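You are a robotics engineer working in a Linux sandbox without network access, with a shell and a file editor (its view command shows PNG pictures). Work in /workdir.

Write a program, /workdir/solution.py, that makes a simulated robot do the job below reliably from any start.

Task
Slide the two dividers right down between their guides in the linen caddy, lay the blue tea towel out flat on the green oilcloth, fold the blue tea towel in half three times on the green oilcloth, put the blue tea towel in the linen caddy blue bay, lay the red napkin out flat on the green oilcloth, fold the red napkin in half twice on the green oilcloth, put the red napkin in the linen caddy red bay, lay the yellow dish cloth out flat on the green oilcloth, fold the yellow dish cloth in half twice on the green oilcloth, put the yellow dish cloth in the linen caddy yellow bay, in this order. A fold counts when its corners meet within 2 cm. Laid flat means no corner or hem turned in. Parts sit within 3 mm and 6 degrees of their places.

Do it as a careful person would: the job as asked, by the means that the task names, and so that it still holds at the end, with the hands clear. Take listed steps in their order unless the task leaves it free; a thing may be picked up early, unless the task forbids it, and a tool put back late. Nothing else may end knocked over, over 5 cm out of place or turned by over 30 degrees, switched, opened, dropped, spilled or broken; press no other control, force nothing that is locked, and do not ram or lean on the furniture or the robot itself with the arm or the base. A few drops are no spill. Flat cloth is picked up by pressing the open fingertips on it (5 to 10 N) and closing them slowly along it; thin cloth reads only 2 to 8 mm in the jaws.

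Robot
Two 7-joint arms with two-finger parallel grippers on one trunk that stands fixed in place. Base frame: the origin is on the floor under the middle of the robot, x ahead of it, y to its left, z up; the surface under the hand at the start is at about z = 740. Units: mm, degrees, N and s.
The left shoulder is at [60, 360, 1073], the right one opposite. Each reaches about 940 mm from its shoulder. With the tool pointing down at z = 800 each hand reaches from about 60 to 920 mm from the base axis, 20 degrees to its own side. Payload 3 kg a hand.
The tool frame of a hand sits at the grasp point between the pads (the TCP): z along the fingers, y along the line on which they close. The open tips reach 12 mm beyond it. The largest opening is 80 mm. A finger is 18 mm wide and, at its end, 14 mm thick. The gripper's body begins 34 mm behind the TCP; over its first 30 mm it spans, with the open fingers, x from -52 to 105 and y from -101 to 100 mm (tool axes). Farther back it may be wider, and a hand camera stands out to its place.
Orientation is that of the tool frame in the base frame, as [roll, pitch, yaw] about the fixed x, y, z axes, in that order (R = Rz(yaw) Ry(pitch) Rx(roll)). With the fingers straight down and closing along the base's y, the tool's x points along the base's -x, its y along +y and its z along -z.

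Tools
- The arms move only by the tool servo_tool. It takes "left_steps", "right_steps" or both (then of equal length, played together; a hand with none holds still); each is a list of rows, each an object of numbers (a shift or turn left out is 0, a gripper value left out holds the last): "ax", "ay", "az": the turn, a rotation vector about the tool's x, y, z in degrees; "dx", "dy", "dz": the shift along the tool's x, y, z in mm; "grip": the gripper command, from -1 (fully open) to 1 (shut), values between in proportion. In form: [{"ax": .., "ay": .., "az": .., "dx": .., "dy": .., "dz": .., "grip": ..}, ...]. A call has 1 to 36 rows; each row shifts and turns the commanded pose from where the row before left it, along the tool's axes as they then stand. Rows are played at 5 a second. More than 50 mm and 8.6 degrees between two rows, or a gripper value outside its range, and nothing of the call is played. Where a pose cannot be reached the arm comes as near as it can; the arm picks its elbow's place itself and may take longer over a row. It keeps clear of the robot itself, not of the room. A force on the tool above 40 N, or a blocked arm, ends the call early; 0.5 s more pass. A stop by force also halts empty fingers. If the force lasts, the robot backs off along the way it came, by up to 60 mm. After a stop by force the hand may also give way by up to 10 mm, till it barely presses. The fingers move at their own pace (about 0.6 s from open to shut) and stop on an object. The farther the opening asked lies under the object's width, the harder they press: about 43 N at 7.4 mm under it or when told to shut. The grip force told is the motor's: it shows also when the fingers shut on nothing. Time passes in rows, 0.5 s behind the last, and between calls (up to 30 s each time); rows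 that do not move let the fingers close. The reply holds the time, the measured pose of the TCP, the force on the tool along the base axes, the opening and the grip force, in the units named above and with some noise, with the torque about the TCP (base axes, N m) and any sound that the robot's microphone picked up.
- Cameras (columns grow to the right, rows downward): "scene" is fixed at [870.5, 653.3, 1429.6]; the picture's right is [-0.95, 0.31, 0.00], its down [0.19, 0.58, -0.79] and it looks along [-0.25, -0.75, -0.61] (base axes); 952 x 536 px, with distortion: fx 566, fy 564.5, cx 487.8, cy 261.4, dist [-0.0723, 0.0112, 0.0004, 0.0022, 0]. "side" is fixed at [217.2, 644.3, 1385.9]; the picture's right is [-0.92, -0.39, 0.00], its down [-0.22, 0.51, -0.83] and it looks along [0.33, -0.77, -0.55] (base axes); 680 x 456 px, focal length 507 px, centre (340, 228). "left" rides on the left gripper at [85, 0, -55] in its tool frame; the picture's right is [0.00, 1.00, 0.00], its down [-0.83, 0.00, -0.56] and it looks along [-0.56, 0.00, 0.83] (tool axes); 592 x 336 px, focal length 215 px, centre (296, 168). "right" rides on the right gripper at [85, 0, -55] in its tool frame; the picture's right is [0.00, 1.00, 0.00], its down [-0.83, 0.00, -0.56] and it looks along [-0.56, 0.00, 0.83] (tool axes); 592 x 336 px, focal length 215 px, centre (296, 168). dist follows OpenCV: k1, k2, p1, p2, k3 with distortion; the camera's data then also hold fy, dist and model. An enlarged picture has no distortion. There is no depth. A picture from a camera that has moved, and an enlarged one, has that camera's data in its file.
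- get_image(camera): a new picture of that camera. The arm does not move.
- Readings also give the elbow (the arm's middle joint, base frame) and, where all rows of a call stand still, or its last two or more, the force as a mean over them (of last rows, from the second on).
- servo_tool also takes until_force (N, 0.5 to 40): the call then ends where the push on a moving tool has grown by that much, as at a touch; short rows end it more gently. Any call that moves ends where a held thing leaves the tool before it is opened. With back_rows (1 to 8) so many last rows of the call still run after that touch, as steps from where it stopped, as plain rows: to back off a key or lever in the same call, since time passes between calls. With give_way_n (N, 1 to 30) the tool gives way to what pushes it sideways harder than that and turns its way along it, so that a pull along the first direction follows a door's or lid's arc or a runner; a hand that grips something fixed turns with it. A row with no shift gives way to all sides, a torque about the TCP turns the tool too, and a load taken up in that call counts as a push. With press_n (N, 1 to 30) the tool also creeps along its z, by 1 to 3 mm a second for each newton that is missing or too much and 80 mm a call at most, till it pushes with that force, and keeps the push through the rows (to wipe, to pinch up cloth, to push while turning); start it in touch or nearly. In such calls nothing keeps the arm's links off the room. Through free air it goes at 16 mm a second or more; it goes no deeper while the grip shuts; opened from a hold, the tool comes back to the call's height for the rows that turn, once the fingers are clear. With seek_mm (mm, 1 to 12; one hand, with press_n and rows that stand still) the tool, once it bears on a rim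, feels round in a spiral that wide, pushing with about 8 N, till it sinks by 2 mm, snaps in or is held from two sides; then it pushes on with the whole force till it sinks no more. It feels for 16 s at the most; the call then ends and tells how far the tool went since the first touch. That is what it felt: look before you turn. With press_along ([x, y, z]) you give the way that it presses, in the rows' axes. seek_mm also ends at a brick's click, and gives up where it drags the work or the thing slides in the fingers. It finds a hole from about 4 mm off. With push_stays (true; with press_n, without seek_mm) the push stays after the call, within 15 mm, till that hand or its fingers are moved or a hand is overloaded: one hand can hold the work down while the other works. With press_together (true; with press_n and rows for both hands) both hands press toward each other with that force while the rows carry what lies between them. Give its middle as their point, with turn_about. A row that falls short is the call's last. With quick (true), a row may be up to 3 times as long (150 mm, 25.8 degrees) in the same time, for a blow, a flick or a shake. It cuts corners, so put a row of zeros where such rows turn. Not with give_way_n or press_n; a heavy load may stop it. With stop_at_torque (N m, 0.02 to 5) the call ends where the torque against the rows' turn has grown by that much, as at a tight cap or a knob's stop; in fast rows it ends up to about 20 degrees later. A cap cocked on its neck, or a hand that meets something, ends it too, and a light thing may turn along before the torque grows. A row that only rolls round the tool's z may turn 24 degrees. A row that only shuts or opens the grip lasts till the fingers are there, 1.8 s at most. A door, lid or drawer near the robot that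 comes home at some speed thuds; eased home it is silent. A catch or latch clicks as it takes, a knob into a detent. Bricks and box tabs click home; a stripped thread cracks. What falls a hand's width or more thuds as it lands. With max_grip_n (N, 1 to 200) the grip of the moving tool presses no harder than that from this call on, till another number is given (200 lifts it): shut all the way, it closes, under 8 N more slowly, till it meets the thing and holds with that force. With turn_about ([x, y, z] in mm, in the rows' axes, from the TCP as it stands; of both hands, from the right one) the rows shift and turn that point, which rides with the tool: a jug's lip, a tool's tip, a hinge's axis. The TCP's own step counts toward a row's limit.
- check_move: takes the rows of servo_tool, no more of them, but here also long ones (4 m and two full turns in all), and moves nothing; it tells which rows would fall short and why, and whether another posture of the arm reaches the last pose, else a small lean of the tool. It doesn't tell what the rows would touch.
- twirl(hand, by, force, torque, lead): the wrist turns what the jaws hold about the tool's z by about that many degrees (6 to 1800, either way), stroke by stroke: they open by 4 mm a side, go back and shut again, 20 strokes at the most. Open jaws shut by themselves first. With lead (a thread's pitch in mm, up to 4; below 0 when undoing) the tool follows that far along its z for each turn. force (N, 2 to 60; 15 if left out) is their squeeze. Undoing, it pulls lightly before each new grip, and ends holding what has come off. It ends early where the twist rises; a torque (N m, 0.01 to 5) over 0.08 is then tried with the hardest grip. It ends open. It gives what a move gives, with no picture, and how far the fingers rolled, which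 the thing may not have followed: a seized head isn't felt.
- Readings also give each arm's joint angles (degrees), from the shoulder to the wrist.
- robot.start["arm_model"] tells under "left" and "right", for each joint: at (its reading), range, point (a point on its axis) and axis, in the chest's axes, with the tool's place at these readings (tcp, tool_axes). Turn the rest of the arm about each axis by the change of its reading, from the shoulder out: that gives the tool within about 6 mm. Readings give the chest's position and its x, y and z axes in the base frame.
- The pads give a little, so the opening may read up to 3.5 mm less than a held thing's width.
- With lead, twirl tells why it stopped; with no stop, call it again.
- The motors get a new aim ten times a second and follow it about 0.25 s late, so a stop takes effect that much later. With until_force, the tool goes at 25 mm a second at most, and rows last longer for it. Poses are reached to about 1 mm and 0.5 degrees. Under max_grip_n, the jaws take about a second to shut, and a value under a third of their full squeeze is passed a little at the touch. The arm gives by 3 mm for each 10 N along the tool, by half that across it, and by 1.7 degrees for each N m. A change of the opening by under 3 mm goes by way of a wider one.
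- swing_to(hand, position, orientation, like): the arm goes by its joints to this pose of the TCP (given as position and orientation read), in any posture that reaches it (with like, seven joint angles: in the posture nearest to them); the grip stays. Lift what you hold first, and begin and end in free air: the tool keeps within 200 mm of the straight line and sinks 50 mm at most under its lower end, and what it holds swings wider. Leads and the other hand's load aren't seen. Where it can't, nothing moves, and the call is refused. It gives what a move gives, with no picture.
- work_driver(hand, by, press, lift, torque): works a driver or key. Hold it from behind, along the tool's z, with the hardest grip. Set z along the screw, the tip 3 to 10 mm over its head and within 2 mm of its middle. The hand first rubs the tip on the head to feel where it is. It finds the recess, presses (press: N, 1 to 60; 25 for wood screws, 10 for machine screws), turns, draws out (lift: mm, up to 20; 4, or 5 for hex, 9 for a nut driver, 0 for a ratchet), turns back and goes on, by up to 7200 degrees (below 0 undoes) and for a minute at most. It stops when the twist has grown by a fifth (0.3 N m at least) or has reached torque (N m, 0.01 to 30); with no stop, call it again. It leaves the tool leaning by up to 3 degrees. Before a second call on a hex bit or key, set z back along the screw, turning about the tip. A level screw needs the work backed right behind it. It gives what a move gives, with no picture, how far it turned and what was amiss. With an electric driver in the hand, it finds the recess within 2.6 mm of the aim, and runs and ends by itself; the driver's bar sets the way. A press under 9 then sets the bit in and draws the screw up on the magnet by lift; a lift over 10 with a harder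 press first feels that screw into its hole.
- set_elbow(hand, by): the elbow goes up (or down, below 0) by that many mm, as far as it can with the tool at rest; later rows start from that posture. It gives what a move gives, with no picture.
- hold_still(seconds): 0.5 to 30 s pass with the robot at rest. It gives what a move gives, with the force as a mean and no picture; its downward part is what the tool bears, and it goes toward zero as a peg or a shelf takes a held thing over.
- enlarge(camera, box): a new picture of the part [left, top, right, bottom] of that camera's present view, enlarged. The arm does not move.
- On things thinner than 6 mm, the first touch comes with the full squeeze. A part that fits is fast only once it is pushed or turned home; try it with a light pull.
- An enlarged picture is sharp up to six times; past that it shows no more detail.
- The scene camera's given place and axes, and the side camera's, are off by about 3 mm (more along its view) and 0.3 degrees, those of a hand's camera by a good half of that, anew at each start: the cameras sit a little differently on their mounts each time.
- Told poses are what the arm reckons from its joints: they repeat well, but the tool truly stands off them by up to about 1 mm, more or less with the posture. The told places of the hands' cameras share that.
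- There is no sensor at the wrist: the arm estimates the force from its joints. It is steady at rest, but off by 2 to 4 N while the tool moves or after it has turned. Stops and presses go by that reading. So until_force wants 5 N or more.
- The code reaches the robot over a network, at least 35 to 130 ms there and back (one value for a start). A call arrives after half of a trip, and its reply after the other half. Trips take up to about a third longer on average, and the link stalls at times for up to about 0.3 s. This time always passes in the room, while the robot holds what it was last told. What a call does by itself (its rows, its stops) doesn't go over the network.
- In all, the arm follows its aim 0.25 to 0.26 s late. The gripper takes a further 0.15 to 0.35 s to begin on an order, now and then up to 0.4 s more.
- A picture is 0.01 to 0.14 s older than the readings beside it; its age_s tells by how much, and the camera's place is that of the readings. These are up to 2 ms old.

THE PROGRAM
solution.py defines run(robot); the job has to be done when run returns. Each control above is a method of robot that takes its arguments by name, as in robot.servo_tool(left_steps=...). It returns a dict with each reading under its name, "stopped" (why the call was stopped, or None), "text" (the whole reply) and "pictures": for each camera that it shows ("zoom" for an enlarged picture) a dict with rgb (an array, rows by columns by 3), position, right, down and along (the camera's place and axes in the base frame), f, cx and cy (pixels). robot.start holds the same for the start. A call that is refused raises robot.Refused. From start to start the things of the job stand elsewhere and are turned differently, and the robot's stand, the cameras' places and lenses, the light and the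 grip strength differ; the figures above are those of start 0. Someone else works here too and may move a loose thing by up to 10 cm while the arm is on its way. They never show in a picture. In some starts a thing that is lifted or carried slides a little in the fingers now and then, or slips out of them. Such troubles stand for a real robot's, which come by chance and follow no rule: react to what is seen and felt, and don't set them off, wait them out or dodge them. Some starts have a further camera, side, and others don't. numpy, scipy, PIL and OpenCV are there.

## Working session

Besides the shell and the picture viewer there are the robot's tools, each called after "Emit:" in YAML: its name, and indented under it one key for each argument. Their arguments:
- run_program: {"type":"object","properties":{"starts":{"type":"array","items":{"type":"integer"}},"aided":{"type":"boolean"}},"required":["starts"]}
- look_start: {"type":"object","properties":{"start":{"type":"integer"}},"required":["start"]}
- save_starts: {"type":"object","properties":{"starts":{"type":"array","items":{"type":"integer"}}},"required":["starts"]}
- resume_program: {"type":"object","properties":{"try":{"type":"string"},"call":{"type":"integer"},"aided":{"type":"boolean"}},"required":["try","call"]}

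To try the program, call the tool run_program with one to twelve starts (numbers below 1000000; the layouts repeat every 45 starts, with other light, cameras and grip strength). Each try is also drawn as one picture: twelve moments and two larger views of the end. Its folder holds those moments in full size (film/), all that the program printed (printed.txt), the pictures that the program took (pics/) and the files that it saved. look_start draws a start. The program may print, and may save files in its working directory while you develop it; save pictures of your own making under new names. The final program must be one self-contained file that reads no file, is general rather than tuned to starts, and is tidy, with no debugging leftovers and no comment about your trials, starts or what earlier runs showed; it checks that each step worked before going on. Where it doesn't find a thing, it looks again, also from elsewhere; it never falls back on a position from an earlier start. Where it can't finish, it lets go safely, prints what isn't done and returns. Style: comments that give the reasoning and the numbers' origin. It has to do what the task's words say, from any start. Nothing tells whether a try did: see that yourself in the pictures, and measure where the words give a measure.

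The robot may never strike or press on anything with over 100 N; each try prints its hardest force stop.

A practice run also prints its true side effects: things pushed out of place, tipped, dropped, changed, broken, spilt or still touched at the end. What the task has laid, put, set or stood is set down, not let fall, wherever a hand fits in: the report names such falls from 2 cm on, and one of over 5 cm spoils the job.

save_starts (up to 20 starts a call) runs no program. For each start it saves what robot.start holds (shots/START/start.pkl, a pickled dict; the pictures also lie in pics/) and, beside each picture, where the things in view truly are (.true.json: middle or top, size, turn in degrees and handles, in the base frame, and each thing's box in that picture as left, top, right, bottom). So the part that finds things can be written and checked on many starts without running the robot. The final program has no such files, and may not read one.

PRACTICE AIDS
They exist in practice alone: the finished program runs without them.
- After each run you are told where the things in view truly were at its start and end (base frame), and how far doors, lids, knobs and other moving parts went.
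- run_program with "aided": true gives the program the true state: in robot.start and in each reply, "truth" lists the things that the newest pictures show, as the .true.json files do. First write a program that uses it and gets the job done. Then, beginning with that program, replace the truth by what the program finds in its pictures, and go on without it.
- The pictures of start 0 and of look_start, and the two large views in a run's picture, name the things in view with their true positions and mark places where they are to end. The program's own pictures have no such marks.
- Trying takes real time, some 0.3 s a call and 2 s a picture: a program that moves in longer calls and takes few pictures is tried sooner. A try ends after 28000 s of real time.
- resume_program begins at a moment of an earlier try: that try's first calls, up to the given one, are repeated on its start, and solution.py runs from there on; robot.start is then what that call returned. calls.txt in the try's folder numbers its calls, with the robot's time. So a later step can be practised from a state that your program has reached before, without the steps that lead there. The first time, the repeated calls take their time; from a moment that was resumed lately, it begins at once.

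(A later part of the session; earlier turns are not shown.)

```bash
cd /workdir; cat src/10_head.py src/20_arms.py src/30_vision.py
```

```text
import itertools
import math
from collections import namedtuple

import cv2
import numpy as np
from scipy import ndimage, optimize
from scipy.spatial.transform import Rotation

HANDS = ("left", "right")
OTHER = {"left": "right", "right": "left"}
SIDE = {"left": 1.0, "right": -1.0}         # the sign of y on each hand's own side
UP = np.array([0.0, 0.0, 1.0])

TABLE = 740.0                               # height of the table top, as given
TOUCH = TABLE + 12.0                        # height of the TCP with the finger tips on the table
FLOOR = TABLE + 6.0                         # of the caddy, and of the slots in the dividers' stand
GIVE = 0.3                                  # mm that an arm gives for each newton along the tool
LAYER = 2.0                                 # what one layer of cloth reads in the jaws


class Trouble(Exception):
    """A step did not go as planned; the caller tries again or gives up."""


def vec(*values):
    return np.array(values, float)


def unit(v):
    return v / max(np.linalg.norm(v), 1e-9)


def dist(a, b):
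    return float(np.linalg.norm(np.asarray(a, float) - b))


def heading(v):
    return math.degrees(math.atan2(v[1], v[0]))


def toward(angle):
    return vec(math.cos(math.radians(angle)), math.sin(math.radians(angle)))


def left_of(v):
    return vec(-v[1], v[0])


def turned(v, angle):
    cos, sin = toward(angle)
    return cos * v + sin * left_of(v)


def wrap(angle, about=0.0, period=360.0):
    return (angle - about + period / 2) % period - period / 2 + about


def at(xy, z):
    return vec(xy[0], xy[1], z)


def eased(share):
    return share * share * (3.0 - 2.0 * share)


def tilt(lean):
    """The rotation that swings downward fingers toward the level direction `lean` (degrees)."""
    return cv2.Rodrigues(np.radians([lean[1], -lean[0], 0.0]))[0]


class Stance:
    """A pose with the fingers down, in numbers that can be blended without losing whole turns.
    The jaws close across the heading `yaw`, and the hand's camera sits opposite to it."""

    def __init__(self, spot, yaw=0.0, lean=(0.0, 0.0)):
        self.spot, self.yaw, self.lean = np.asarray(spot, float), yaw, np.asarray(lean, float)
        cos, sin = toward(yaw)
        self.axes = tilt(self.lean) @ [[-cos, -sin, 0], [-sin, cos, 0], [0, 0, -1]]

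    @staticmethod
    def of(spot, axes, about):
        """The stance with these tool axes whose yaw is nearest to `about`."""
        lean = unit(axes[:2, 2]) * math.degrees(math.acos(min(1.0, -axes[2, 2])))
        return Stance(spot, wrap(heading(-tilt(lean).T @ axes[:, 0]), about), lean)

    @property
    def xy(self):
        return self.spot[:2]

    def carry(self, points):
        """Points of the tool frame in the base frame."""
        return self.spot + np.asarray(points) @ self.axes.T

    def moved(self, shift):
        return Stance(self.spot + np.r_[shift, 0.0][:3], self.yaw, self.lean)

    def drawn_back(self, distance):
        return self.moved(-distance * self.axes[:, 2])

    def level(self, z):
        return Stance(at(self.spot, z), self.yaw, self.lean)

    def blend(self, other, share):
        return Stance(self.spot + (other.spot - self.spot) * share,
                      self.yaw + (other.yaw - self.yaw) * share,
                      self.lean + (other.lean - self.lean) * share)

    def angle_to(self, other):
        return math.hypot(other.yaw - self.yaw, dist(other.lean, self.lean))


def each(stances, change):
    return {hand: change(stance) for hand, stance in stances.items()}


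# ---------------------------------------------------------------------------------------------
# The arms: what they can reach, what they would touch, and how they are moved
# ---------------------------------------------------------------------------------------------

SHOULDER = {"left": vec(60, 360, 1073), "right": vec(60, -360, 1073)}
# From robot.start["arm_model"]: the wrist's centre lies 207 mm behind the TCP and 88 mm off the
# tool's axis, and the elbow's range holds it between 201 and 719 mm from the shoulder.
WRIST_BACK, WRIST_OFF, FOLDED, STRETCHED = 207.0, 88.0, 220.0, 712.0
CAMERA_SEAT = vec(85, 0, -55)

# The hand as balls (x, y, z, radius in the tool frame) round the given outline of its body.
HAND_BALLS = np.array([[0, -68, -68, 38], [0, -24, -68, 38], [0, 24, -68, 38], [0, 68, -68, 38],
                       [82, 0, -60, 28], [45, 0, -85, 28], [-25, 0, -65, 31], [0, 0, -130, 56],
                       [-45, 40, -135, 42], [0, 0, -200, 58],
                       [0, 0, -255, 55], [0, 28, -12, 24], [0, -28, -12, 24]], float)
# The rim of the hand's underside, which begins 34 mm behind the TCP.
HAND_RIM = np.array([[x, y, -34] for x in (-32, 0, 32) for y in (-101, -50, 50, 101)]
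                    + [[105, 22, -34], [105, -22, -34], [68, 0, -34], [-52, 0, -34]], float)


def outward(hand, spot):
    return unit((spot[:2] - SHOULDER[hand][:2]))


def wrist_of(hand, stance):
    """Where the wrist's centre comes when it is swung toward the shoulder, as the arm holds it."""
    axis = stance.axes[:, 2]
    back = stance.spot - WRIST_BACK * axis
    home = SHOULDER[hand] - back
    return back + WRIST_OFF * unit(home - (home @ axis) * axis)


def span_of(hand, stance):
    return dist(wrist_of(hand, stance), SHOULDER[hand])


def roll_of(hand, stance):
    """The last joint's angle, roughly: 0 with the camera on the shoulder's side of the hand."""
    return SIDE[hand] * (stance.yaw - heading(outward(hand, stance.spot - WRIST_BACK * stance.axes[:, 2])))


def reaches(hand, stance, spare=0.0):
    """The last joint turns from -209 to 119 degrees; a swung elbow uses up some of that."""
    return FOLDED < span_of(hand, stance) < STRETCHED - spare and -170.0 < roll_of(hand, stance) < 100.0


def eased_reach(hand, stance, most=30.0):
    """The same place with the fingers leaning outward or inward as far as the arm needs it;
    a degree of lean moves the wrist by 3.6 mm."""
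    lean = 0.0
    for _ in range(4):
        span = span_of(hand, Stance(stance.spot, stance.yaw, stance.lean + lean * outward(hand, stance.spot)))
        lean = np.clip(lean + (span - np.clip(span, FOLDED + 25, STRETCHED - 12)) / 3.2, -most, most)
    return Stance(stance.spot, stance.yaw, stance.lean + lean * outward(hand, stance.spot))


def balls_of(hand, stance):
    """Hand, wrist and forearm as balls in the base frame."""
    wrist = wrist_of(hand, stance)
    inward = unit(SHOULDER[hand] - wrist)
    across = at(unit(-left_of(inward)), 0)
    forearm = unit(inward + 0.45 * UP)
    centres = [wrist, wrist + 75 * across, wrist - 30 * across, wrist + 100 * forearm + 55 * across,
               wrist + 100 * forearm, wrist + 200 * forearm]
    return np.vstack([stance.carry(HAND_BALLS[:, :3]), centres]), np.r_[HAND_BALLS[:, 3], 60, 52, 55, 45, 50, 62]


def room_between(stances):
    """The gap between the two arms."""
    (a, ra), (b, rb) = (balls_of(hand, stances[hand]) for hand in HANDS)
    return float((np.linalg.norm(a[:, None] - b[None], axis=2) - ra[:, None] - rb[None]).min())


class Arms:
    """Turns stances in the base frame into the rows of servo_tool and keeps the newest readings."""

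    ROW = 0.2                               # seconds that a row lasts

    def __init__(self, robot):
        self.robot = robot
        self.state = robot.start

    def call(self, tool, **arguments):
        try:
            reply = getattr(self.robot, tool)(**arguments)
        except self.robot.Refused as refusal:
            raise Trouble(f"{tool} was refused: {refusal}") from refusal
        if "left_position" in reply:
            self.state = reply
        dbg_call(self, tool, reply)                                                         #DBG
        return reply

    def stance(self, hand):
        spot = vec(*self.state[hand + "_position"])
        axes = Rotation.from_euler("xyz", self.state[hand + "_orientation"], degrees=True).as_matrix()
        return Stance.of(spot, axes, heading(outward(hand, spot)) + SIDE[hand] * self.state[hand + "_joint angles"][6])

    def stances(self, hands=HANDS):
        return {hand: self.stance(hand) for hand in hands}

    def gap(self, hand):
        return self.state[hand + "_finger_gap"]

    def loaded(self, hand):
        """The jaws squeeze, and something keeps them apart."""
        return self.state[hand + "_grasp_force"] > 5 and self.gap(hand) > 0.9

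    def force(self, hand):                                                                  #DBG
        return vec(*self.state[hand + "_ft_force"])                                         #DBG

    def play(self, tracks, gaps=None, **options):
        """Plays one stance a row for each hand; `gaps` holds one opening, or one for each row,
        for all hands or by hand. Returns why the call was stopped, or None."""
        count = len(next(iter(tracks.values())))
        gaps = gaps if isinstance(gaps, dict) else dict.fromkeys(tracks, gaps)
        last = self.stances(tracks)
        for first in range(0, count, 36):
            steps, quick = {}, False
            for hand, track in tracks.items():
                rows = steps[hand + "_steps"] = []
                for index in range(first, min(count, first + 36)):
                    back = last[hand].axes.T
                    shift = back @ (track[index].spot - last[hand].spot)
                    turn = Rotation.from_matrix(back @ track[index].axes).as_rotvec(degrees=True)
                    quick |= bool(np.linalg.norm(shift) > 49.5 or np.linalg.norm(turn) > 8.5)
                    rows.append(dict(zip(("dx", "dy", "dz", "ax", "ay", "az"), map(float, np.r_[shift, turn]))))
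                    if gaps[hand] is not None:
                        rows[-1]["grip"] = float(1.0 - np.broadcast_to(gaps[hand], count)[index] / 40.0)
                    last[hand] = track[index]
            reply = self.call("servo_tool", **steps, **options, **({"quick": True} if quick else {}))
            if reply["stopped"]:
                return reply["stopped"]
        return None

    def follow(self, tracks, gaps=None, **options):
        """As play, but refuses a way that brings the arms together, and minds a stop."""
        now = self.stances()
        room = min(room_between(now) - 2.0, 2.0)
        for stances in zip(*tracks.values()):
            if room_between({**now, **dict(zip(tracks, stances))}) < room:
                raise Trouble("the arms would meet")
        stopped = self.play(tracks, gaps, **options)
        if stopped:
            raise Trouble(stopped)
        if any(dist(self.stance(hand).spot, track[-1].spot) > 15 for hand, track in tracks.items()):
            say('SHORT', {h: (t[-1].spot, t[-1].yaw, t[-1].lean, self.stance(h).spot, self.state[h + '_joint angles']) for h, t in tracks.items()})   #DBG
            raise Trouble("an arm fell short")

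    def route(self, legs):
        """Straight lines from the present stances; a leg is ({hand: stance}, speed)."""
        last = self.stances({hand for goal, _ in legs for hand in goal})
        tracks = {hand: [] for hand in last}
        for goal, speed in legs:
            goal = {**last, **goal}
            seconds = max(max(dist(goal[hand].spot, last[hand].spot) / speed,
                              last[hand].angle_to(goal[hand]) / 75.0) for hand in last)
            count = max(1, math.ceil(seconds / self.ROW))
            for hand in last:
                tracks[hand] += [last[hand].blend(goal[hand], (row + 1) / count) for row in range(count)]
            last = goal
        return tracks

    def move(self, *goals, speed=500.0, gap=None):
        self.follow(self.route([(goal, speed) for goal in goals]), gap)

    def trace(self, curve, seconds, gaps=None):
        """Follows curve(0..1), which gives {hand: stance}, starting and ending gently."""
        now = self.stances()
        for count in range(max(2, round(seconds / self.ROW)), 60):
            stations = [curve(eased((row + 1) / count)) for row in range(count)]
            if all(dist(a[hand].spot, b[hand].spot) < 120 and a[hand].angle_to(b[hand]) < 17
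                   for a, b in zip([now] + stations, stations) for hand in b):
                break
        self.follow({hand: [station[hand] for station in stations] for hand in stations[0]}, gaps)

    def glide(self, goal, seconds):
        """A straight, gentle move, for hands that carry something."""
        start = self.stances(goal)
        self.trace(lambda share: {hand: start[hand].blend(goal[hand], share) for hand in goal}, seconds)

    def feel(self, hand, goal, force, speed=25.0):
        """Goes slowly toward a stance till something bears on the hand; returns how far it fell short."""
        self.play(self.route([({hand: goal}, speed)]), until_force=force)
        return dist(self.stance(hand).spot, goal.spot)

    def grip(self, hands, gaps, **options):
        """Works the jaws, one row for each opening, with the hands standing still."""
        return self.play({hand: [self.stance(hand)] * len(gaps) for hand in hands}, gaps, **options)

    def raise_elbow(self, hand):
        """Turns of the hand swing the elbow aside bit by bit, toward the wall or the other arm.
        With the third and fifth joints at zero it stands on top again."""
        joints = list(self.state[hand + "_joint angles"])
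        if abs(joints[2]) > 14:
            stance = self.stance(hand)
            joints[0], joints[2], joints[4] = -SIDE[hand] * heading(outward(hand, stance.spot)), 0.0, 0.0
            self.call("swing_to", hand=hand, position=list(map(float, stance.spot)), like=joints,
                      orientation=self.state[hand + "_orientation"])
            say('elbow', hand, self.state[hand + '_joint angles'])                           #DBG



# ---------------------------------------------------------------------------------------------
# Pictures, and plans of the table made from them
# ---------------------------------------------------------------------------------------------

BLACK = np.float32([24, 22, 28])            # the cameras' raised black level, taken off before ratios


class Picture:
    """One picture with its camera; maps between pixels and the base frame."""

    def __init__(self, data, on_hand=True):
        self.rgb = data.get("rgb")
        self.position = np.asarray(data["position"], float)
        self.axes = np.array([data["right"], data["down"], data["along"]], float)
        self.focal = vec(data["f"], data.get("fy", data["f"]))
        self.centre = vec(data["cx"], data["cy"])
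        self.distortion = data.get("dist")
        self.on_hand = on_hand

    def slopes(self, points):
        local = (np.asarray(points) - self.position) @ self.axes.T
        return local[..., :2] / np.maximum(local[..., 2:], 1e-3)

    def pixels(self, points):
        slopes = self.slopes(points)
        if self.distortion is not None:
            k1, k2, p1, p2, k3 = self.distortion
            x, y = np.moveaxis(np.clip(slopes, -1.5, 1.5), -1, 0)
            r = x * x + y * y
            gain = 1 + r * (k1 + r * (k2 + r * k3))
            slopes = np.stack([x * gain + 2 * p1 * x * y + p2 * (r + 2 * x * x),
                               y * gain + 2 * p2 * x * y + p1 * (r + 2 * y * y)], -1)
        return slopes * self.focal + self.centre

    def on_level(self, pixels, z):
        """The places at that height which these pixels of an undistorted picture show."""
        rays = np.c_[(pixels - self.centre) / self.focal, np.ones(len(pixels))] @ self.axes
        return self.position[:2] + rays[:, :2] * (z - self.position[2]) / np.minimum(rays[:, 2:], -0.05)

    def silhouette(self, corners):
        """The pixels that a convex body with these corners covers."""
        outline = cv2.convexHull(np.int32(np.clip(self.pixels(corners) - 0.5, -1e4, 1e4) * 16))
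        return cv2.fillConvexPoly(np.zeros(self.rgb.shape[:2], np.uint8), outline, 1, shift=4) > 0

    def sample(self, points):
        """The colours at a 2-D array of points, and which of them are in view."""
        spots = np.clip(self.pixels(points) - 0.5, -1e4, 1e4).astype(np.float32)
        height, width = self.rgb.shape[:2]
        seen = (spots >= 1).all(-1) & (spots <= (width - 2, height - 2)).all(-1)
        if self.on_hand:
            # The open fingers stand in the lower part of a hand's picture, on both sides.
            across, below = np.moveaxis(self.slopes(points), -1, 0)
            seen &= (below < 0.25) | (np.abs(across) < 0.33)
        colours = cv2.remap(self.rgb.astype(np.float32), spots, None, cv2.INTER_LINEAR,
                            borderMode=cv2.BORDER_REPLICATE)
        return colours, seen


def block(middle, half, yaw=0.0, pitch=0.0, roll=0.0):
    """The corners of a box."""
    corners = np.array(list(itertools.product((-1, 1), repeat=3))) * half
    return middle + Rotation.from_euler("ZYX", (yaw, pitch, roll), degrees=True).apply(corners)


def hand_camera(stance):
    """The camera of a hand that stands so, by its given seat, without a picture."""
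    right, down, along = np.array([[0, 1, 0], [-0.829, 0, -0.559], [-0.559, 0, 0.829]]) @ stance.axes.T
    return Picture(dict(position=stance.carry(CAMERA_SEAT), right=right, down=down, along=along,
                        f=215.0, cx=296.0, cy=168.0))


def viewpoint(xy, height, yaw=0.0, pitch=23.0):
    """The stance that puts a hand's camera so high over a place. At a pitch of 23 degrees the
    picture's part that is free of the fingers reaches equally far ahead and behind."""
    stance = Stance(at(xy, TABLE + height), yaw, -pitch * toward(yaw))
    return stance.moved(-stance.axes @ CAMERA_SEAT)


class Grid:
    """A raster over the table: rows run along x, columns along y."""

    def __init__(self, centre, half, cell=1.0):
        self.cell = cell
        self.origin = np.asarray(centre[:2], float) - half
        self.shape = tuple(int(round(2 * h / cell)) + 1 for h in half)
        self.xy = self.origin + cell * np.moveaxis(np.indices(self.shape), 0, -1)

    def points(self, z):
        return np.dstack([self.xy, np.full(self.shape, float(z))])

    def corners(self, z):
        return self.points(z)[[0, 0, -1, -1], [0, -1, -1, 0]]

    def cells(self, xy):
        return (np.asarray(xy) - self.origin) / self.cell

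    def read(self, raster, xy):
        index = np.moveaxis(self.cells(xy), -1, 0)
        return ndimage.map_coordinates(raster, index.reshape(2, -1), order=1, mode="nearest",
                                       output=float).reshape(index.shape[1:])

    def outline(self, mask):
        """The longest outer contour of a mask, anticlockwise seen from above."""
        contours, _ = cv2.findContours(mask.astype(np.uint8), cv2.RETR_EXTERNAL, cv2.CHAIN_APPROX_NONE)
        ring = self.origin + self.cell * max(contours, key=cv2.contourArea)[:, 0, ::-1]
        return ring if cv2.contourArea(ring.astype(np.float32), True) > 0 else ring[::-1]


def tint(colours):
    """log(red / green) and log(blue / green): these hold under shadow and exposure."""
    logs = np.log(np.maximum(colours - BLACK, 4.0))
    return logs[..., [0, 2]] - logs[..., 1:2]


def disc(radius):
    return cv2.getStructuringElement(cv2.MORPH_ELLIPSE, (2 * radius + 1, 2 * radius + 1))


def opened(mask, radius):
    return cv2.morphologyEx(mask.astype(np.uint8), cv2.MORPH_OPEN, disc(radius)) > 0


def closed(mask, radius):
    return cv2.morphologyEx(mask.astype(np.uint8), cv2.MORPH_CLOSE, disc(radius)) > 0


def grown(mask, radius):
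    return cv2.dilate(mask.astype(np.uint8), disc(radius)) > 0


def largest(mask):
    """The largest connected part of a mask, with its holes filled."""
    labels, count = ndimage.label(mask)
    if count == 0:
        return mask
    return ndimage.binary_fill_holes(labels == 1 + np.argmax(np.bincount(labels.ravel())[1:]))
```

```bash
cd /workdir; cat src/40_shape.py src/50_bench.py
```

```text
# ---------------------------------------------------------------------------------------------
# What the outline of a cloth tells
# ---------------------------------------------------------------------------------------------

# ways: the directions of its two edges, away from it; runs: how far each stays straight;
# blunt: how far the outline stays behind the point where those edges would meet.
Vertex = namedtuple("Vertex", "xy angle ways runs blunt index")


def evenly(ring):
    """A closed outline, lightly smoothed, with a point at every millimetre."""
    ring = ndimage.gaussian_filter1d(ring, 1.2, axis=0, mode="wrap")
    ring = np.vstack([ring, ring[:1]])
    way = np.r_[0, np.cumsum(np.linalg.norm(np.diff(ring, axis=0), axis=1))]
    steps = np.arange(0, way[-1], 1.0)
    return np.stack([np.interp(steps, way, ring[:, 0]), np.interp(steps, way, ring[:, 1])], -1)


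def line_through(points):
    """The middle of the points and their direction, from the first toward the last."""
    middle = points.mean(0)
    way = np.linalg.svd(points - middle, full_matrices=False)[2][0]
    return middle, way * np.sign(way @ (points[-1] - points[0]) + 1e-9)


def straight_run(points):
    """How many of the points keep close to their chord; a hem waves by 2 to 3 mm."""
    for count in range(16, len(points), 4):
        chord = unit(points[count] - points[0])
        if np.abs((points[:count] - points[0]) @ left_of(chord)).max() > 2.5 + 0.012 * count:
            return count - 4
    return len(points)


def vertices_of(ring):
    """The convex corners of an anticlockwise outline."""
    ahead, behind = np.roll(ring, -16, 0) - ring, ring - np.roll(ring, 16, 0)
    turn = wrap(np.degrees(np.arctan2(*ahead.T[::-1]) - np.arctan2(*behind.T[::-1])))
    found = []
    for index in np.flatnonzero((turn > 28) & (turn == ndimage.maximum_filter1d(turn, 33, mode="wrap"))):
        lines, runs = [], []
        for sense in (1, -1):
            points = ring[(index + sense * np.arange(6, min(520, len(ring) // 2))) % len(ring)]
            run = straight_run(points)
            lines.append(line_through(points[:int(np.clip(run - 6, 12, 70))]))
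            runs.append(run + 3)
        (p, u), (q, v) = lines
        angle = math.degrees(math.acos(np.clip(u @ v, -1, 1)))
        meet = p + u * ((q - p) @ left_of(v)) / (u @ left_of(v)) if 25 < angle < 165 else ring[index]
        blunt = np.linalg.norm(ring[np.arange(index - 12, index + 13) % len(ring)] - meet, axis=1).min()
        found.append(Vertex(meet if blunt < 6 else ring[index], angle, (u, v), runs, blunt, index))
    return found


def inward(vertex):
    """The bisector, into the cloth; the first edge runs anticlockwise, with the cloth on its left."""
    return toward(heading(vertex.ways[0]) + vertex.angle / 2)


def squareness(vertex):
    """From 0 to 1: how much this looks like one of the cloth's own corners, lying free."""
    return float(np.clip(1.6 - abs(vertex.angle - 90) / 9, 0, 1) * np.clip(2.0 - vertex.blunt / 4, 0, 1)
                 * np.clip((min(vertex.runs) - 12) / 36, 0, 1))


# A place to pinch: a point of the outline, the way from it into the cloth, by how many degrees
# the jaws may close off that way, how far in the outer finger's face is set, and their opening.
Hold = namedtuple("Hold", "xy inward slack tail jaws")
JAWS = 44.0                                 # a narrower pinch misses, a wider one leaves a longer crease
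TAIL = 12.0                                 # nearly all of the outer finger's tip is on the cloth
# Two places to spread a cloth by; hem: the length of the side whose ends they are, if they are.
Pair = namedtuple("Pair", "worth holds hem")


def tip_hold(vertex):
    return Hold(vertex.xy, inward(vertex), 60, TAIL, JAWS)


def hem_hold(ring, vertex, edge, way, along=13.0):
    """Across an edge that leaves a vertex by `way`; a whole finger's width lies on the cloth."""
    point = ring[np.linalg.norm(ring - vertex.xy - way * along, axis=1).argmin()]
    return Hold(point, left_of(way) * (1, -1)[edge], 20, TAIL, JAWS)


def pairs_of(ring, vertices, cloth, last_holds):
    """The pairs worth trying. Hung from two neighbouring corners, a cloth falls open. Hung from a
    corner and any other point, it lies folded once, along a line through that corner, and one of
    that corner's hems then shows in full in the outline, with a right angle at its other end.
    So the best bet is a straight edge as long as a side that ends in a right angle. The edge
    between the last holds is a fold, and what trailed farthest behind them is a corner."""
    behind = {v.index: 0.0 for v in vertices}
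    if len(last_holds) == 2:
        depths = [abs((v.xy - last_holds[0]) @ left_of(unit(last_holds[1] - last_holds[0]))) for v in vertices]
        behind = {v.index: depth / max(max(depths), 100.0) for v, depth in zip(vertices, depths)}
    pairs = []
    for u, v in itertools.permutations(vertices, 2):
        length, way = dist(u.xy, v.xy), unit(v.xy - u.xy)
        if length < 170:
            continue
        stretch = ring[np.arange(u.index + 30, u.index + max((v.index - u.index) % len(ring) - 30, 31)) % len(ring)]
        straight = np.clip(2.0 - np.abs((stretch - u.xy) @ left_of(way)).max() / (8 + 0.03 * length), 0, 1)
        side = cloth.width if length < 1.05 * cloth.width else cloth.length
        square = sorted([squareness(u) * (u.ways[0] @ way > 0.95), squareness(v) * (v.ways[1] @ way < -0.95)])
        trailing = max(behind[u.index], behind[v.index])
        stale = len(last_holds) == 2 and trailing < 0.3
        if straight > 0 and length < 1.05 * side and not stale:
            whole = length > 0.84 * side
            sure = min(1.0, 0.2 + 0.55 * square[1] + 0.15 * square[0] + 0.4 * trailing ** 2) * straight
            gain = (1.0 if whole else 0.85 * length / side) * (1.0 if side == cloth.length else 0.8)
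            holds = [hem_hold(ring, end, edge, sense * way) if end.angle > 72 and whole else tip_hold(end)
                     for edge, (end, sense) in enumerate(((u, 1), (v, -1)))]
            pairs.append(Pair(0.3 + 0.7 * sure * gain, holds, side if whole else None))
        if u.index < v.index:
            # Held by opposite corners, a square lies doubled with no corner free to take.
            doubles = cloth.length == cloth.width and length > 1.25 * cloth.width
            worth = 0.2 + 0.08 * (squareness(u) + squareness(v)) + 0.2 * length / cloth.length + 0.1 * trailing
            pairs.append(Pair(worth - 0.2 * doubles - 0.3 * stale, [tip_hold(u), tip_hold(v)], None))
    for u, v in itertools.permutations(vertices, 2):
        for edge in (0, 1):
            if squareness(u) > 0.4 and u.runs[edge] > 85 and dist(u.xy, v.xy) > 1.15 * cloth.width:
                pairs.append(Pair(0.48 + 0.05 * squareness(v), [hem_hold(ring, u, edge, u.ways[edge], 70), tip_hold(v)], None))
    return pairs


FAR, LEFT, NEAR, RIGHT = range(4)


class Frame:
    """The four straight sides that an outline would have without its dents. Corner k lies
    between the sides k - 1 and k; side 0 is the far one, then come left, near and right."""

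    def __init__(self, ring):
        centre, size, angle = cv2.minAreaRect(ring.astype(np.float32))
        self.ring = ring
        self.normals, self.offsets = [], []
        for side in range(4):
            normal = toward(wrap(angle, 0, 90) + 90 * side)
            depth, along = ((ring - centre) @ np.array([normal, left_of(normal)]).T).T
            chosen = (depth > 0.5 * depth.max()) & (np.abs(along) < 0.8 * along.max())
            slope, offset = 0.0, depth.max()
            for slack in (12, 6, 3, 3):
                if chosen.sum() > 12:
                    slope, offset = np.polyfit(along[chosen], depth[chosen], 1)
                chosen &= depth > offset + slope * along - slack
            self.normals.append(unit(normal - slope * left_of(normal)))
            self.offsets.append(self.normals[-1] @ (centre + offset * normal))
        self.corners = np.array([np.linalg.solve([self.normals[k - 1], self.normals[k]],
                                                 [self.offsets[k - 1], self.offsets[k]]) for k in range(4)])
        self.centre = self.corners.mean(0)
        self.lengths = np.linalg.norm(np.roll(self.corners, -1, 0) - self.corners, axis=1)

    def missing(self, points):
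        """How far the outline stays inside these points of the frame."""
        contour = self.ring.astype(np.float32)
        return np.array([max(0.0, -cv2.pointPolygonTest(contour, tuple(map(float, p)), True)) for p in points])

    def along(self, side, shares):
        first, second = self.corners[side], self.corners[(side + 1) % 4]
        return first + np.outer(shares, second - first)

    def dent(self, side):
        """The deepest dent in a side, away from its corners, and where it is."""
        points = self.along(side, np.linspace(0.15, 0.85, 15))
        depths = self.missing(points)
        return depths.max(), points[depths.argmax()]

    @property
    def skew(self):
        return abs(dist(*self.corners[::2]) - dist(*self.corners[1::2]))


# ---------------------------------------------------------------------------------------------
# The table: where the oilcloth and the cloths are, and where the hands may go
# ---------------------------------------------------------------------------------------------

# Sizes as the cloths measure in a picture when they lie flat.
Cloth = namedtuple("Cloth", "name colour length width folds")
CLOTHS = (Cloth("blue tea towel", "blue", 414.0, 294.0, 3),
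          Cloth("red napkin", "red", 291.0, 291.0, 2),
          Cloth("yellow dish cloth", "yellow", 255.0, 255.0, 2))

# A bay by its painted floor: the middle, the direction of the caddy's length, and its size that way.
Bay = namedtuple("Bay", "centre way length")
PAINT_HALF, STRIP, RIM = 86.2, 18.0, 15.0   # half a paint's width; bare wood between paints and round them
# Where an upright divider stands, or is to stand; it runs along `yaw`.
Plate = namedtuple("Plate", "xy yaw")


def in_bay(bay, xy, margin=0.0):
    offsets = np.abs((xy - bay.centre) @ np.array([bay.way, left_of(bay.way)]).T)
    return (offsets < vec(bay.length / 2, PAINT_HALF) + margin).all(-1)


def green(tints):
    """Only the oilcloth has less red and less blue than green, in any light."""
    return (tints[..., 0] < -0.08) & (tints[..., 1] < -0.05)


def dyed(tints, on_green):
    """Which cloth each cell shows, by its tint against the oilcloth's. Wood reads about
    (0.42, 0), so on the bare table red and yellow have to stand out further."""
    red, blue = np.moveaxis(tints, -1, 0)
    return {"blue": (blue > 0.18) & (red < 0.36),
            "red": (red > np.where(on_green, 0.45, 0.7)) & (blue > -0.05),
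            "yellow": (red > 0.2) & (red < 0.62) & (blue < np.where(on_green, 0.05, -0.15))}


def painted(tints):
    """Which bay's floor each cell shows. The caddy's wood reads about (0.55, -0.3), and the yellow
    paint (0.45, -0.58)."""
    red, blue = np.moveaxis(tints, -1, 0)
    return {**dyed(tints, False), "yellow": (red > 0.25) & (blue < -0.87 * red)}


class Sight:
    """One cloth as it lies: its outline, where other cloths are, and how far each place is from
    anything else."""

    def __init__(self, grid, mask, views, others, barred):
        self.grid, self.mask, self.views, self.others = grid, mask, views, grid.xy[others]
        self.area = float(mask.sum()) * grid.cell ** 2
        self.ring = evenly(grid.outline(mask))
        self.vertices = vertices_of(self.ring)
        self.clearance = ndimage.distance_transform_edt(~(others | barred)) * grid.cell

    def parallax(self, corners):
        """By how much the cameras disagree on what is missing at these corners: by under 2.5 mm
        where the cloth lies down, by more where a corner stands up."""
        missing = []
        for view in self.views:
            frame = Frame(evenly(self.grid.outline(largest(view))))
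            nearest = [np.linalg.norm(frame.corners - corner, axis=1).argmin() for corner in corners]
            missing.append(frame.missing(frame.corners[nearest]))
        D.opt['stands'] = np.ptp(missing, axis=0)                                           #DBG
        return np.ptp(missing, axis=0)

    def room(self, points):
        return self.grid.read(self.clearance, np.atleast_2d(points)).min()


class Bench:
    CRUISE = TOUCH + 100.0                  # the hand's underside clears everything on the table
    HIGH_EDGE = TABLE + 58.0                # the dividers stand 52 mm over the table

    def __init__(self, robot):
        self.arms = Arms(robot)
        self.middle = self.half = None      # of the oilcloth
        self.table_edge = None              # the x at which the table begins
        self.bays = {}                      # by colour
        self.stand = None                   # the middle of the dividers' stand
        self.white = {}                     # the oilcloth's tint in each hand's camera

    def zoom(self, hand, points):
        """A picture from a hand's camera, enlarged to the part that holds these points, if any."""
        if points is None:
            return Picture(self.arms.call("get_image", camera=hand)["pictures"][hand])
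        pixels = hand_camera(self.arms.stance(hand)).pixels(points)
        box = np.r_[np.clip(pixels.min(0), 0, (560, 316)), np.clip(pixels.max(0), (32, 20), (592, 336))]
        reply = self.arms.call("enlarge", camera=hand, box=[int(edge) for edge in box])
        return Picture(reply["pictures"]["zoom"])

    def find_oilcloth(self):
        """Looks from high over the middle of the arms' reach, then again from over what it found."""
        guesses = [vec(520, 0), vec(520, -180), vec(660, 0), vec(400, 0), vec(520, 180)]
        for _ in range(8):
            guess = guesses.pop(0)
            self.arms.move({hand: eased_reach(hand, viewpoint(guess + (0, SIDE[hand] * 190), 490))
                            for hand in HANDS}, gap=80)
            grid = Grid(guess, (330, 460), 1.5)
            pictures = {hand: self.zoom(hand, grid.corners(TABLE)) for hand in HANDS}
            tints, mask = {}, np.zeros(grid.shape, bool)
            for hand, picture in pictures.items():
                colours, seen = picture.sample(grid.points(TABLE))
                tints[hand] = tint(cv2.GaussianBlur(colours, (0, 0), 1.0))
                tints[hand][~seen] = 0.0
                mask |= green(tints[hand])
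            mask = opened(mask, 3)
            if mask.sum() * grid.cell ** 2 > 4e4:
                low, high = np.percentile(grid.xy[mask & largest(mask)], (0.5, 99.5), axis=0)
                middle, half = (low + high) / 2, (high - low) / 2 + 1.5
                if abs(middle[0] - guess[0]) < 25 and abs(middle[1] - guess[1]) < 120:
                    self.middle, self.half = middle, half
                    self.white = {hand: np.median(t[mask & green(t)], axis=0) for hand, t in tints.items()}
                    # The table begins where the colour changes most in front of the oilcloth.
                    front = Grid(middle - (half[0] + 22, 0), (16, 180))
                    profile = np.median(pictures["right"].sample(front.points(TABLE))[0], axis=1)
                    self.table_edge = front.xy[np.abs(np.gradient(profile, axis=0)).sum(1).argmax(), 0, 0]
                    return
                guesses.insert(0, middle)
            if not guesses:
                break
        raise Trouble("the oilcloth was not found")

    def find_bays(self, colours=("blue", "yellow", "red")):
        """Finds empty bays by their paint, from above."""
        beside = self.middle - (0, self.half[1] + 120)
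        guesses = [beside + shift for shift in ((60, 0), (60, 70), (-40, 0), (170, 0))]
        if self.bays:
            guesses.insert(0, np.mean([self.bays[colour].centre for colour in colours], axis=0))
        for _ in range(8):
            guess = guesses.pop(0)
            self.arms.move({"right": eased_reach("right", viewpoint(guess, 300, 90))})
            self.arms.raise_elbow("right")
            grid = Grid(guess, (340, 150))
            picture = self.zoom("right", grid.corners(FLOOR))
            snap('k', picture.rgb)                                                          #DBG
            samples, seen = picture.sample(grid.points(FLOOR))
            masks = painted(tint(cv2.GaussianBlur(samples, (0, 0), 1.0)) - self.white["right"])
            seen &= (np.abs(grid.xy - self.middle) > self.half).any(-1) & (grid.xy[..., 0] > self.table_edge)
            found, sound = {}, 0
            for colour in colours:
                mask = largest(opened(masks[colour] & seen, 8))
                if mask.sum() > 3000:
                    centre, size, angle = cv2.minAreaRect(grid.xy[mask].astype(np.float32))
                    way = toward(wrap(angle, 0, 90))
                    length, width = (np.ptp(grid.xy[mask] @ axis) for axis in (way, left_of(way)))
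                    found[colour] = Bay(vec(*centre), way, length)
                    sound += abs(width - 2 * PAINT_HALF) < 12 and mask.sum() > 0.6 * length * width
                    say('bay', colour, vec(*centre), round(heading(way), 2), round(length, 1), round(width, 1), round(mask.sum() / length / width, 2))   #DBG
            if found:
                middle = np.mean([bay.centre for bay in found.values()], axis=0)
                if sound == len(colours) and dist(middle, guess) < 50:
                    if len(colours) == 1:
                        shift = middle - self.bays[colours[0]].centre
                        self.bays = each(self.bays, lambda bay: bay._replace(centre=bay.centre + shift))
                    self.bays.update(found)
                    return
                if dist(middle, guess) > 20:
                    guesses.insert(0, middle)
            if not guesses:
                break
        raise Trouble("the caddy was not found")

    def slots(self):
        """The dividers' places, between the bays, the nearer one first."""
        bays = sorted(self.bays.values(), key=lambda bay: bay.centre[0])
        way = unit(bays[-1].centre - bays[0].centre)
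        return [Plate((a.centre + b.centre + way * (a.length - b.length) / 2) / 2, heading(way) + 90)
                for a, b in zip(bays, bays[1:])]

    def in_caddy(self, xy, margin=0.0):
        return np.any([in_bay(bay, xy, RIM + margin) for bay in self.bays.values()], axis=0)

    @property
    def caddy_edge(self):
        """The y at which the caddy begins."""
        return max(bay.centre[1] + abs(bay.way[1]) * bay.length / 2 for bay in self.bays.values()) + PAINT_HALF + RIM + 1

    def lookout(self, hand):
        """Where a hand waits, with all of the oilcloth in its camera's view."""
        return eased_reach(hand, viewpoint(self.middle + (0, SIDE[hand] * 190), 450))

    def aside(self, hand):
        """Where a hand leaves the whole oilcloth to the other; the right one has a wall beside it."""
        return viewpoint(self.middle + (-30, 380 if hand == "left" else -320), 480)

    def withdraw(self):
        """Both hands rise, open and go to their lookouts; if they hinder each other, they part first."""
        for attempt in range(4):
            now = self.arms.stances()
            apart = unit(now["left"].xy - now["right"].xy) * 25.0 * attempt
            legs = [{hand: eased_reach(hand, stance.moved(SIDE[hand] * apart).level(max(stance.spot[2], self.CRUISE)))
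                     for hand, stance in now.items()}]
            goal = {hand: self.lookout(hand) for hand in HANDS}
            if attempt:
                legs += [{hand: goal[hand]} for hand in (HANDS if attempt % 2 else HANDS[::-1])]
            if all(dist(now[hand].spot, goal[hand].spot) < 5 and self.arms.gap(hand) > 75 for hand in HANDS):
                break
            try:
                tracks = self.arms.route([(leg, 550.0) for leg in legs + [goal]])
                low = [any(track[row].spot[2] < self.CRUISE - 1 for track in tracks.values())
                       for row in range(len(tracks["left"]))]
                self.arms.follow(tracks, np.where(low, max(map(self.arms.gap, HANDS)), 80).clip(0, 80))
                break
            except Trouble as trouble:
                say('WITHDRAW', trouble)                                                    #DBG
                if attempt == 3:
                    raise trouble
        for hand in HANDS:
            self.arms.raise_elbow(hand)

    def see(self, cloth, hands=HANDS, centre=None, height=TABLE + 2.0):
        """The cloth as these hands' cameras see it from where they are, or None. What stands up
        from the table is seen displaced, each camera its own way; only what all see is kept."""
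        grid = Grid(self.middle if centre is None else centre, (250, 290))
        offset = grid.xy - self.middle
        on_green = (np.abs(offset) < self.half - 3).all(-1)
        # The table ends 15 mm before the oilcloth; the stand's corners lie 67 mm from its middle.
        barred = (grid.xy[..., 1] < self.caddy_edge) | (offset[..., 0] < -self.half[0] - 22)
        near_stand = np.linalg.norm(grid.xy - self.stand, axis=-1) < 67
        views, others = [], np.zeros(grid.shape, bool)
        plans = []                                                                          #DBG
        for hand in hands:
            colours, seen = self.zoom(hand, grid.corners(TABLE)).sample(grid.points(height))
            plans.append(colours.clip(0, 255).astype(np.uint8))                             #DBG
            masks = dyed(tint(cv2.GaussianBlur(colours, (0, 0), 0.8)) - self.white[hand], on_green & ~near_stand)
            views.append(closed(opened(masks.pop(cloth.colour) & seen & ~barred, 1), 2))
            for mask in masks.values():
                others |= opened(mask & seen, 3)
        mine = largest(np.all(views, axis=0))
        if mine.sum() < 0.06 * cloth.length * cloth.width:
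            return None
        sight = Sight(grid, mine, views, others & ~(grown(mine, 6) | barred | near_stand), barred | near_stand)
        dbg_sight(self, cloth, sight, plans)                                                #DBG
        return sight

    def look(self, cloth):
        self.withdraw()
        return self.see(cloth)

    def astray_in_caddy(self, cloth):
        """Where the cloth shows in and round the caddy, apart from its own bay, whose paint has its colour."""
        bay = self.bays[cloth.colour]
        self.arms.move({"right": eased_reach("right", viewpoint(bay.centre + (0, 10), 340, 90))}, gap=80)
        self.arms.raise_elbow("right")
        grid = Grid(bay.centre + (0, 20), (230, 150))
        picture = self.zoom("right", grid.corners(FLOOR + 40))
        snap('b', picture.rgb)                                                              #DBG
        colours, seen = picture.sample(grid.points(FLOOR + 40))
        seen &= (grid.xy[..., 0] > self.table_edge + 25) & ~in_bay(bay, grid.xy, 6)
        return grid, opened(painted(tint(cv2.GaussianBlur(colours, (0, 0), 1.0)) - self.white["right"])[cloth.colour] & seen, 4)

    def floor_under(self, points):
        """How low the body of a hand may come at these points."""
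        over_caddy = (points[:, 1] < self.caddy_edge + 8) & (points[:, 0] > self.table_edge + 20)
        return np.where(over_caddy, self.HIGH_EDGE, TABLE + 18)

    def fits(self, hand, stance):
        """In reach, with the hand's body clear of the table and of the caddy."""
        rim = stance.carry(HAND_RIM)
        return reaches(hand, stance) and (rim[:, 2] > self.floor_under(rim)).all()
```

```bash
cd /workdir; cat src/55_pinch.py
```

```text
# ---------------------------------------------------------------------------------------------
# Taking hold of cloth, and letting go of it
# ---------------------------------------------------------------------------------------------

# stance: with the open tips just over the cloth; jaws: their opening; sense: +1 or -1 for the
# side, across the yaw, of the finger that is on the cloth's inner side.
Grasp = namedtuple("Grasp", "stance jaws sense cost")


def inner_way(stance, sense):
    return sense * left_of(toward(stance.yaw))


def skimming(stance, gap, clearance):
    """The stance at the height where its lowest finger tip clears the table by so much."""
    tips = stance.carry([[x, y, 12] for x in (-7, 7) for y in (-gap / 2 - 11, gap / 2 + 11)])
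    return stance.moved(UP * (TABLE + clearance - tips[:, 2].min()))


# Where both hands work on one line: the middle between them, the heading from the right hand to the
# left one, their distance, and how far their fingers lean toward each other.
Span = namedtuple("Span", "centre line width splay")


def facing(span, z, back=0.0):
    """Both hands on a line, their cameras outward; the fingers lean `back` across it."""
    way = toward(span.line)
    return {hand: Stance(at(span.centre + SIDE[hand] * way * span.width / 2, z), span.line - 180 * (hand == "left"),
                         back * left_of(way) - SIDE[hand] * way * span.splay) for hand in HANDS}


class Pincher:
    """A pinch draws the cloth between the finger tips up into a loop. Cloth keeps a sharp crease,
    so the loop is undone as it was made, by pressing the tips down and opening them."""

    def __init__(self, bench):
        self.bench, self.arms = bench, bench.arms
        self.senses = {"left": 1, "right": -1}      # of each hand's last grasp

    def grasps(self, hand, hold, sight, thickness=LAYER):
        """The ways in which a hand can pinch a hold, the easiest first."""
        easy = heading(outward(hand, hold.xy)) - SIDE[hand] * 35
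        found = []
        for off in (0, 20, -20, 40, -40, 60, -60):
            way = turned(hold.inward, off)
            centre = hold.xy + hold.inward * (hold.tail + hold.jaws / 2)
            if abs(off) > hold.slack or sight.room(centre + np.outer((-1, 0, 1), way * (hold.jaws / 2 + 7))) < 13:
                continue
            for sense in (1, -1):
                yaw = wrap(heading(way) - 90 * sense, easy)
                for pitch in (0, 10, -10, 20, -20):
                    stance = skimming(Stance(at(centre, TOUCH), yaw, pitch * toward(yaw)), hold.jaws, thickness)
                    if self.bench.fits(hand, stance) and self.bench.fits(hand, stance.moved(way * hold.jaws / 2)):
                        found.append(Grasp(stance, hold.jaws, sense, abs(off) / 25 + abs(yaw - easy) / 90 + abs(pitch) / 12))
                        break
        return sorted(found, key=lambda grasp: grasp.cost)

    def bear_down(self, touching, gap, press):
        """Presses at these stances, and leaves the hands' aim there. The arms give like springs,
        so their lag behind the aim tells the force; the joints' own estimate of it, and with that
        the tool's press mode, is erratic where a forearm stands upright."""
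        aims = each(touching, lambda stance: stance.moved(-UP * GIVE * press))
        stopped = self.arms.play({hand: [aim] * 2 for hand, aim in aims.items()}, gap)
        now = self.arms.stances(aims)
        lacking = {hand: GIVE * press - (0.0 if stopped else now[hand].spot[2] - aims[hand].spot[2]) for hand in aims}
        say('bear', [f'z{now[h].spot[2] - 752:.1f} lack{lacking[h]:.1f} f{self.arms.force(h)[2]}' for h in aims])   #DBG
        if max(map(abs, lacking.values())) > 0.3 * GIVE * press:
            self.arms.play({hand: [now[hand].moved(-UP * lacking[hand])] for hand in aims}, gap)

    def work_jaws(self, hands, start, gaps, draw=0.0):
        """Changes the opening from `start` through `gaps` while pressing. The hands shift so that
        the inner fingers stand still, or else go outward by `draw` in all; if those moved inward,
        two hands would pull the cloth out of each other's jaws."""
        now = self.arms.stances(hands)
        shifts = (start - np.array(gaps)) / 2 - np.linspace(0, draw, len(gaps))
        return self.arms.play({hand: [now[hand].moved(inner_way(now[hand], self.senses[hand]) * shift) for shift in shifts]
                               for hand in hands}, gaps)

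    def close(self, grasps, jaws, press):
        """Closes slowly at first, while the cloth begins to buckle."""
        self.bear_down(each(grasps, lambda grasp: grasp.stance), jaws, press)
        self.senses.update(each(grasps, lambda grasp: grasp.sense))
        stopped = self.work_jaws(grasps, jaws, jaws * vec(0.92, 0.84, 0.76, 0.68, 0.59, 0.5, 0.39, 0.25, 0, 0))
        if stopped:
            self.arms.grip(grasps, [0, 0])
        say('pinch', jaws, [f"{h[0]} z{self.arms.stance(h).spot[2] - 752:.1f} g{self.arms.gap(h)} f{self.arms.force(h)[2]}" for h in grasps])   #DBG

    def undo(self, hands, jaws):
        """Eases the jaws, presses and opens them, which draws the loops out flat, and rises."""
        self.arms.move(each(self.arms.stances(hands), lambda stance: skimming(stance, 0, 11)), speed=80)
        self.bear_down(each(self.arms.stances(hands), lambda stance: skimming(stance, 8, LAYER)), 8, 9)
        self.work_jaws(hands, 8, np.interp(range(8), (-1, 5), (8, jaws)), 10)
        self.arms.move(each(self.arms.stances(hands), lambda stance: stance.moved(UP * 25)), speed=120, gap=jaws)

    def stroke(self, hand, start, stance, sense, reach, thickness=LAYER):
        """One finger pins the cloth behind `start`. The other, which a lean of 3.5 degrees keeps just
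        clear of it, opens outward by `reach` and lays down what stands up or is turned in."""
        inner = inner_way(stance, sense)
        shut = skimming(Stance(at(start + 14 * inner, TOUCH), stance.yaw, stance.lean - 3.5 * inner), 0, thickness)
        over = {hand: eased_reach(hand, shut.level(self.bench.CRUISE - 30)), OTHER[hand]: self.bench.aside(OTHER[hand])}
        self.arms.follow(self.arms.route([(over, 550), ({hand: shut.moved(UP * 25)}, 300), ({hand: shut.moved(UP * 3)}, 100)]), 0)
        self.bear_down({hand: shut}, 0, 6)
        self.senses[hand] = sense
        self.work_jaws([hand], 0, np.r_[np.linspace(0, reach, int(reach / 7) + 2)[1:], reach, reach])
        self.arms.move({hand: eased_reach(hand, self.arms.stance(hand).moved(UP * 60))}, speed=250)

    def holding(self, hand):
        return 0.9 < self.arms.gap(hand) < 25

    def make_room(self, cloth, sight):
        """If another cloth reaches into the room that this one and the fingers need, the shut left
        fingers press on its tip and slide it off to the left. Tells whether that was needed."""
        limit = self.bench.middle[1] + cloth.length / 2 + 26
        x, y = (sight.others - self.bench.middle).T
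        others = sight.others[(sight.others[:, 1] < limit) & (y > 0) & (np.abs(x) < self.bench.half[0] - 20)]
        if len(others) < 60:
            return False
        tip = others[others[:, 1] < others[:, 1].min() + 24].mean(0)
        tip = others[np.linalg.norm(others - tip, axis=1).argmin()]
        stance = Stance(at(tip, TOUCH), -90)
        dbg_draw({'left': stance}, 'shove')                                                 #DBG
        self.arms.move({"right": self.bench.aside("right")}, {"left": stance.level(self.bench.CRUISE)}, {"left": stance.moved(UP * 25)}, gap=0)
        self.arms.feel("left", stance.moved(-UP * 3), 5)
        pressing = self.arms.stance("left").moved(-UP * 1.0)
        self.arms.move({"left": pressing.moved(vec(0, limit + 45 - tip[1]))}, speed=120)
        return True

    def approach(self, grasps, jaws):
        """The last stretch slants outward, so that a hem that stands up is laid out and not in."""
        low = each(grasps, lambda grasp: grasp.stance.moved(UP * 4))
        near = each(grasps, lambda grasp: grasp.stance.moved(at(inner_way(grasp.stance, grasp.sense) * 10, 26)))
        over = {hand: eased_reach(hand, stance.level(self.bench.CRUISE)) for hand, stance in near.items()}
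        self.arms.follow(self.arms.route([(over, 550), (near, 350), (low, 80)]), jaws)

    def pinch(self, grasps, press=10):
        """Takes hold, and returns the opening that it began with. Shut on nothing, the jaws read
        0; at 6 mm or more, the cloth stands edgewise between them and will not bear a pull."""
        jaws = max(grasp.jaws for grasp in grasps.values())
        self.approach(grasps, jaws)
        self.close(grasps, jaws, press)
        first = [self.arms.gap(h) for h in grasps]                                          #DBG
        jammed = [hand for hand in grasps if self.arms.gap(hand) > 6]
        if jammed:
            self.arms.follow({hand: [self.arms.stance(hand).moved(UP * 5)] * 4 for hand in jammed})
        second = [self.arms.gap(h) for h in grasps]                                         #DBG
        again = {hand: grasp._replace(stance=grasp.stance.moved(inner_way(grasp.stance, grasp.sense) * 6))
                 for hand, grasp in grasps.items() if not self.holding(hand)}
        if again:
            self.arms.move(each(self.arms.stances(again), lambda stance: stance.moved(UP * 25)), speed=150)
            self.arms.follow(self.arms.route([(each(again, lambda grasp: grasp.stance.moved(UP * rise)), 120)
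                                              for rise in (25, 25, 25, 4)]), jaws + 10)
            self.close(again, jaws + 10, press + 2)
        rec('pinch', jaws=jaws, first=first, second=second, last=[self.arms.gap(h) for h in grasps])   #DBG
        if not all(map(self.holding, grasps)):
            raise Trouble("the pinch missed")
        return jaws

    def trail(self, cloth, hand, jaws):
        """Lifts the cloth by the one hand that holds it and trails it across the oilcloth."""
        drop = 0.9 * math.hypot(cloth.length, cloth.width) - 25
        start = self.bench.middle + (90, SIDE[hand] * 175)
        end = self.bench.middle + (-70, -SIDE[hand] * 105)
        yaw = wrap(heading(start - end) - 90 * self.senses[hand], heading(outward(hand, end)) - SIDE[hand] * 35)
        yaw = heading(outward(hand, end)) + SIDE[hand] * np.clip(roll_of(hand, Stance(at(end, TOUCH), yaw)), -150, 75)
        self.arms.glide({hand: eased_reach(hand, self.arms.stance(hand).level(TABLE + 0.9 * drop), 20)}, 1.4)
        for spot, seconds in ((at(start, TABLE + drop), 1.6), (at(end, TOUCH + 25), 2.2)):
            self.arms.glide({hand: eased_reach(hand, Stance(spot, yaw), 20)}, seconds)
        self.undo([hand], jaws)

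    def let_go(self, cloth):
        """Ends a move that went wrong: what a hand still holds aloft is laid on the oilcloth first."""
        for hand in 2 * HANDS:
            if self.holding(hand) and self.arms.stance(hand).spot[2] > TOUCH + 20:
                try:
                    other = OTHER[hand]
                    self.arms.grip([other], [JAWS])
                    clear = self.arms.stance(other).moved(vec(0, SIDE[other] * 30, 50))
                    self.arms.move({other: eased_reach(other, clear)}, {other: self.bench.aside(other)})
                    self.trail(cloth, hand, JAWS)
                except Trouble as trouble:
                    say('LETGO', trouble)                                                   #DBG
                    continue
        self.arms.grip(HANDS, [JAWS])

    # ----- both hands side by side

    def abreast(self, yaws, x, z, width, lean=0.0):
        """Both hands side by side over the oilcloth, their cameras outward. Next to the caddy
        the right hand leans, which lifts its camera over the rim."""
        stances = {}
        for hand in HANDS:
            # Right of the oilcloth is the caddy; on its left the other cloths may reach onto it.
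            y = self.bench.middle[1] - 8 + SIDE[hand] * width / 2
            aslant = -12.0 * np.clip((self.bench.caddy_edge + 135 - y) / 15, 0, 1)
            stances[hand] = Stance(vec(x, y, z), yaws[hand], (lean, aslant))
            if span_of(hand, stances[hand]) > STRETCHED - 12:
                stances[hand] = eased_reach(hand, stances[hand])
        return stances

    def leaning_back(self, place, least):
        """Near the robot the fingers have to lean back, and the hands' bodies then hang lower.
        place(degrees) gives the stances; they are raised as far as the table and the caddy ask."""
        spare = np.interp(place(0)["right"].spot[2], (TOUCH + 40, TOUCH + 150), (10, 60))
        back = next((back for back in range(least, 44, 3) if span_of("right", place(back)["right"]) > FOLDED + spare), 44)
        rim = np.vstack([stance.carry(HAND_RIM) for stance in place(back).values()])
        rise = max(0.0, (self.bench.floor_under(rim) - rim[:, 2]).max())
        return each(place(back), lambda stance: stance.moved(UP * rise))

    def over_edge(self, place, top, skim, hanging, least):
        """The legs that lower a hanging hem behind the table's near edge and draw it over that:
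        set down from above, a curled corner would be tucked under, but so it arrives level and is
        stroked open. place(x, z, degrees) gives the stances."""
        return [(self.leaning_back(lambda back: place(self.bench.table_edge + x, z, back), least), 220)
                for x, z in ((-28, top), (-28, top - 55), (20, max(skim + 10, top - 130)),
                             (max(70, hanging / 2), skim), (hanging + 17, skim))]

    def swoop(self, stances, jaws):
        """Brings both hands from their lookouts to just over these stances on one line."""
        middle = (stances["left"].xy + stances["right"].xy) / 2
        wide = each(stances, lambda stance: stance.moved(unit(stance.xy - middle) * 40).level(self.bench.CRUISE + 40))
        start = self.arms.stances()
        self.arms.trace(lambda share: self.wheeled(start, wide, share), 1.6, jaws)
        self.arms.follow(self.arms.route([(each(stances, lambda stance: stance.moved(UP * rise)), speed)
                                          for rise, speed in ((26, 300), (4, 80))]), jaws)

    @staticmethod
    def wheeled(start, goal, share):
        """Between two places of both hands, turning about their middle so that they keep apart."""
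        stances = {hand: start[hand].blend(goal[hand], share) for hand in HANDS}
        old, new = (ends["left"].xy - ends["right"].xy for ends in (start, goal))
        line = toward(heading(old) + wrap(heading(new) - heading(old)) * share)
        line *= np.interp(share, (0, 1), (np.linalg.norm(old), np.linalg.norm(new)))
        middle = (stances["left"].xy + stances["right"].xy) / 2
        return {hand: eased_reach(hand, stance.moved(middle + SIDE[hand] * line / 2 - stance.xy))
                for hand, stance in stances.items()}
```

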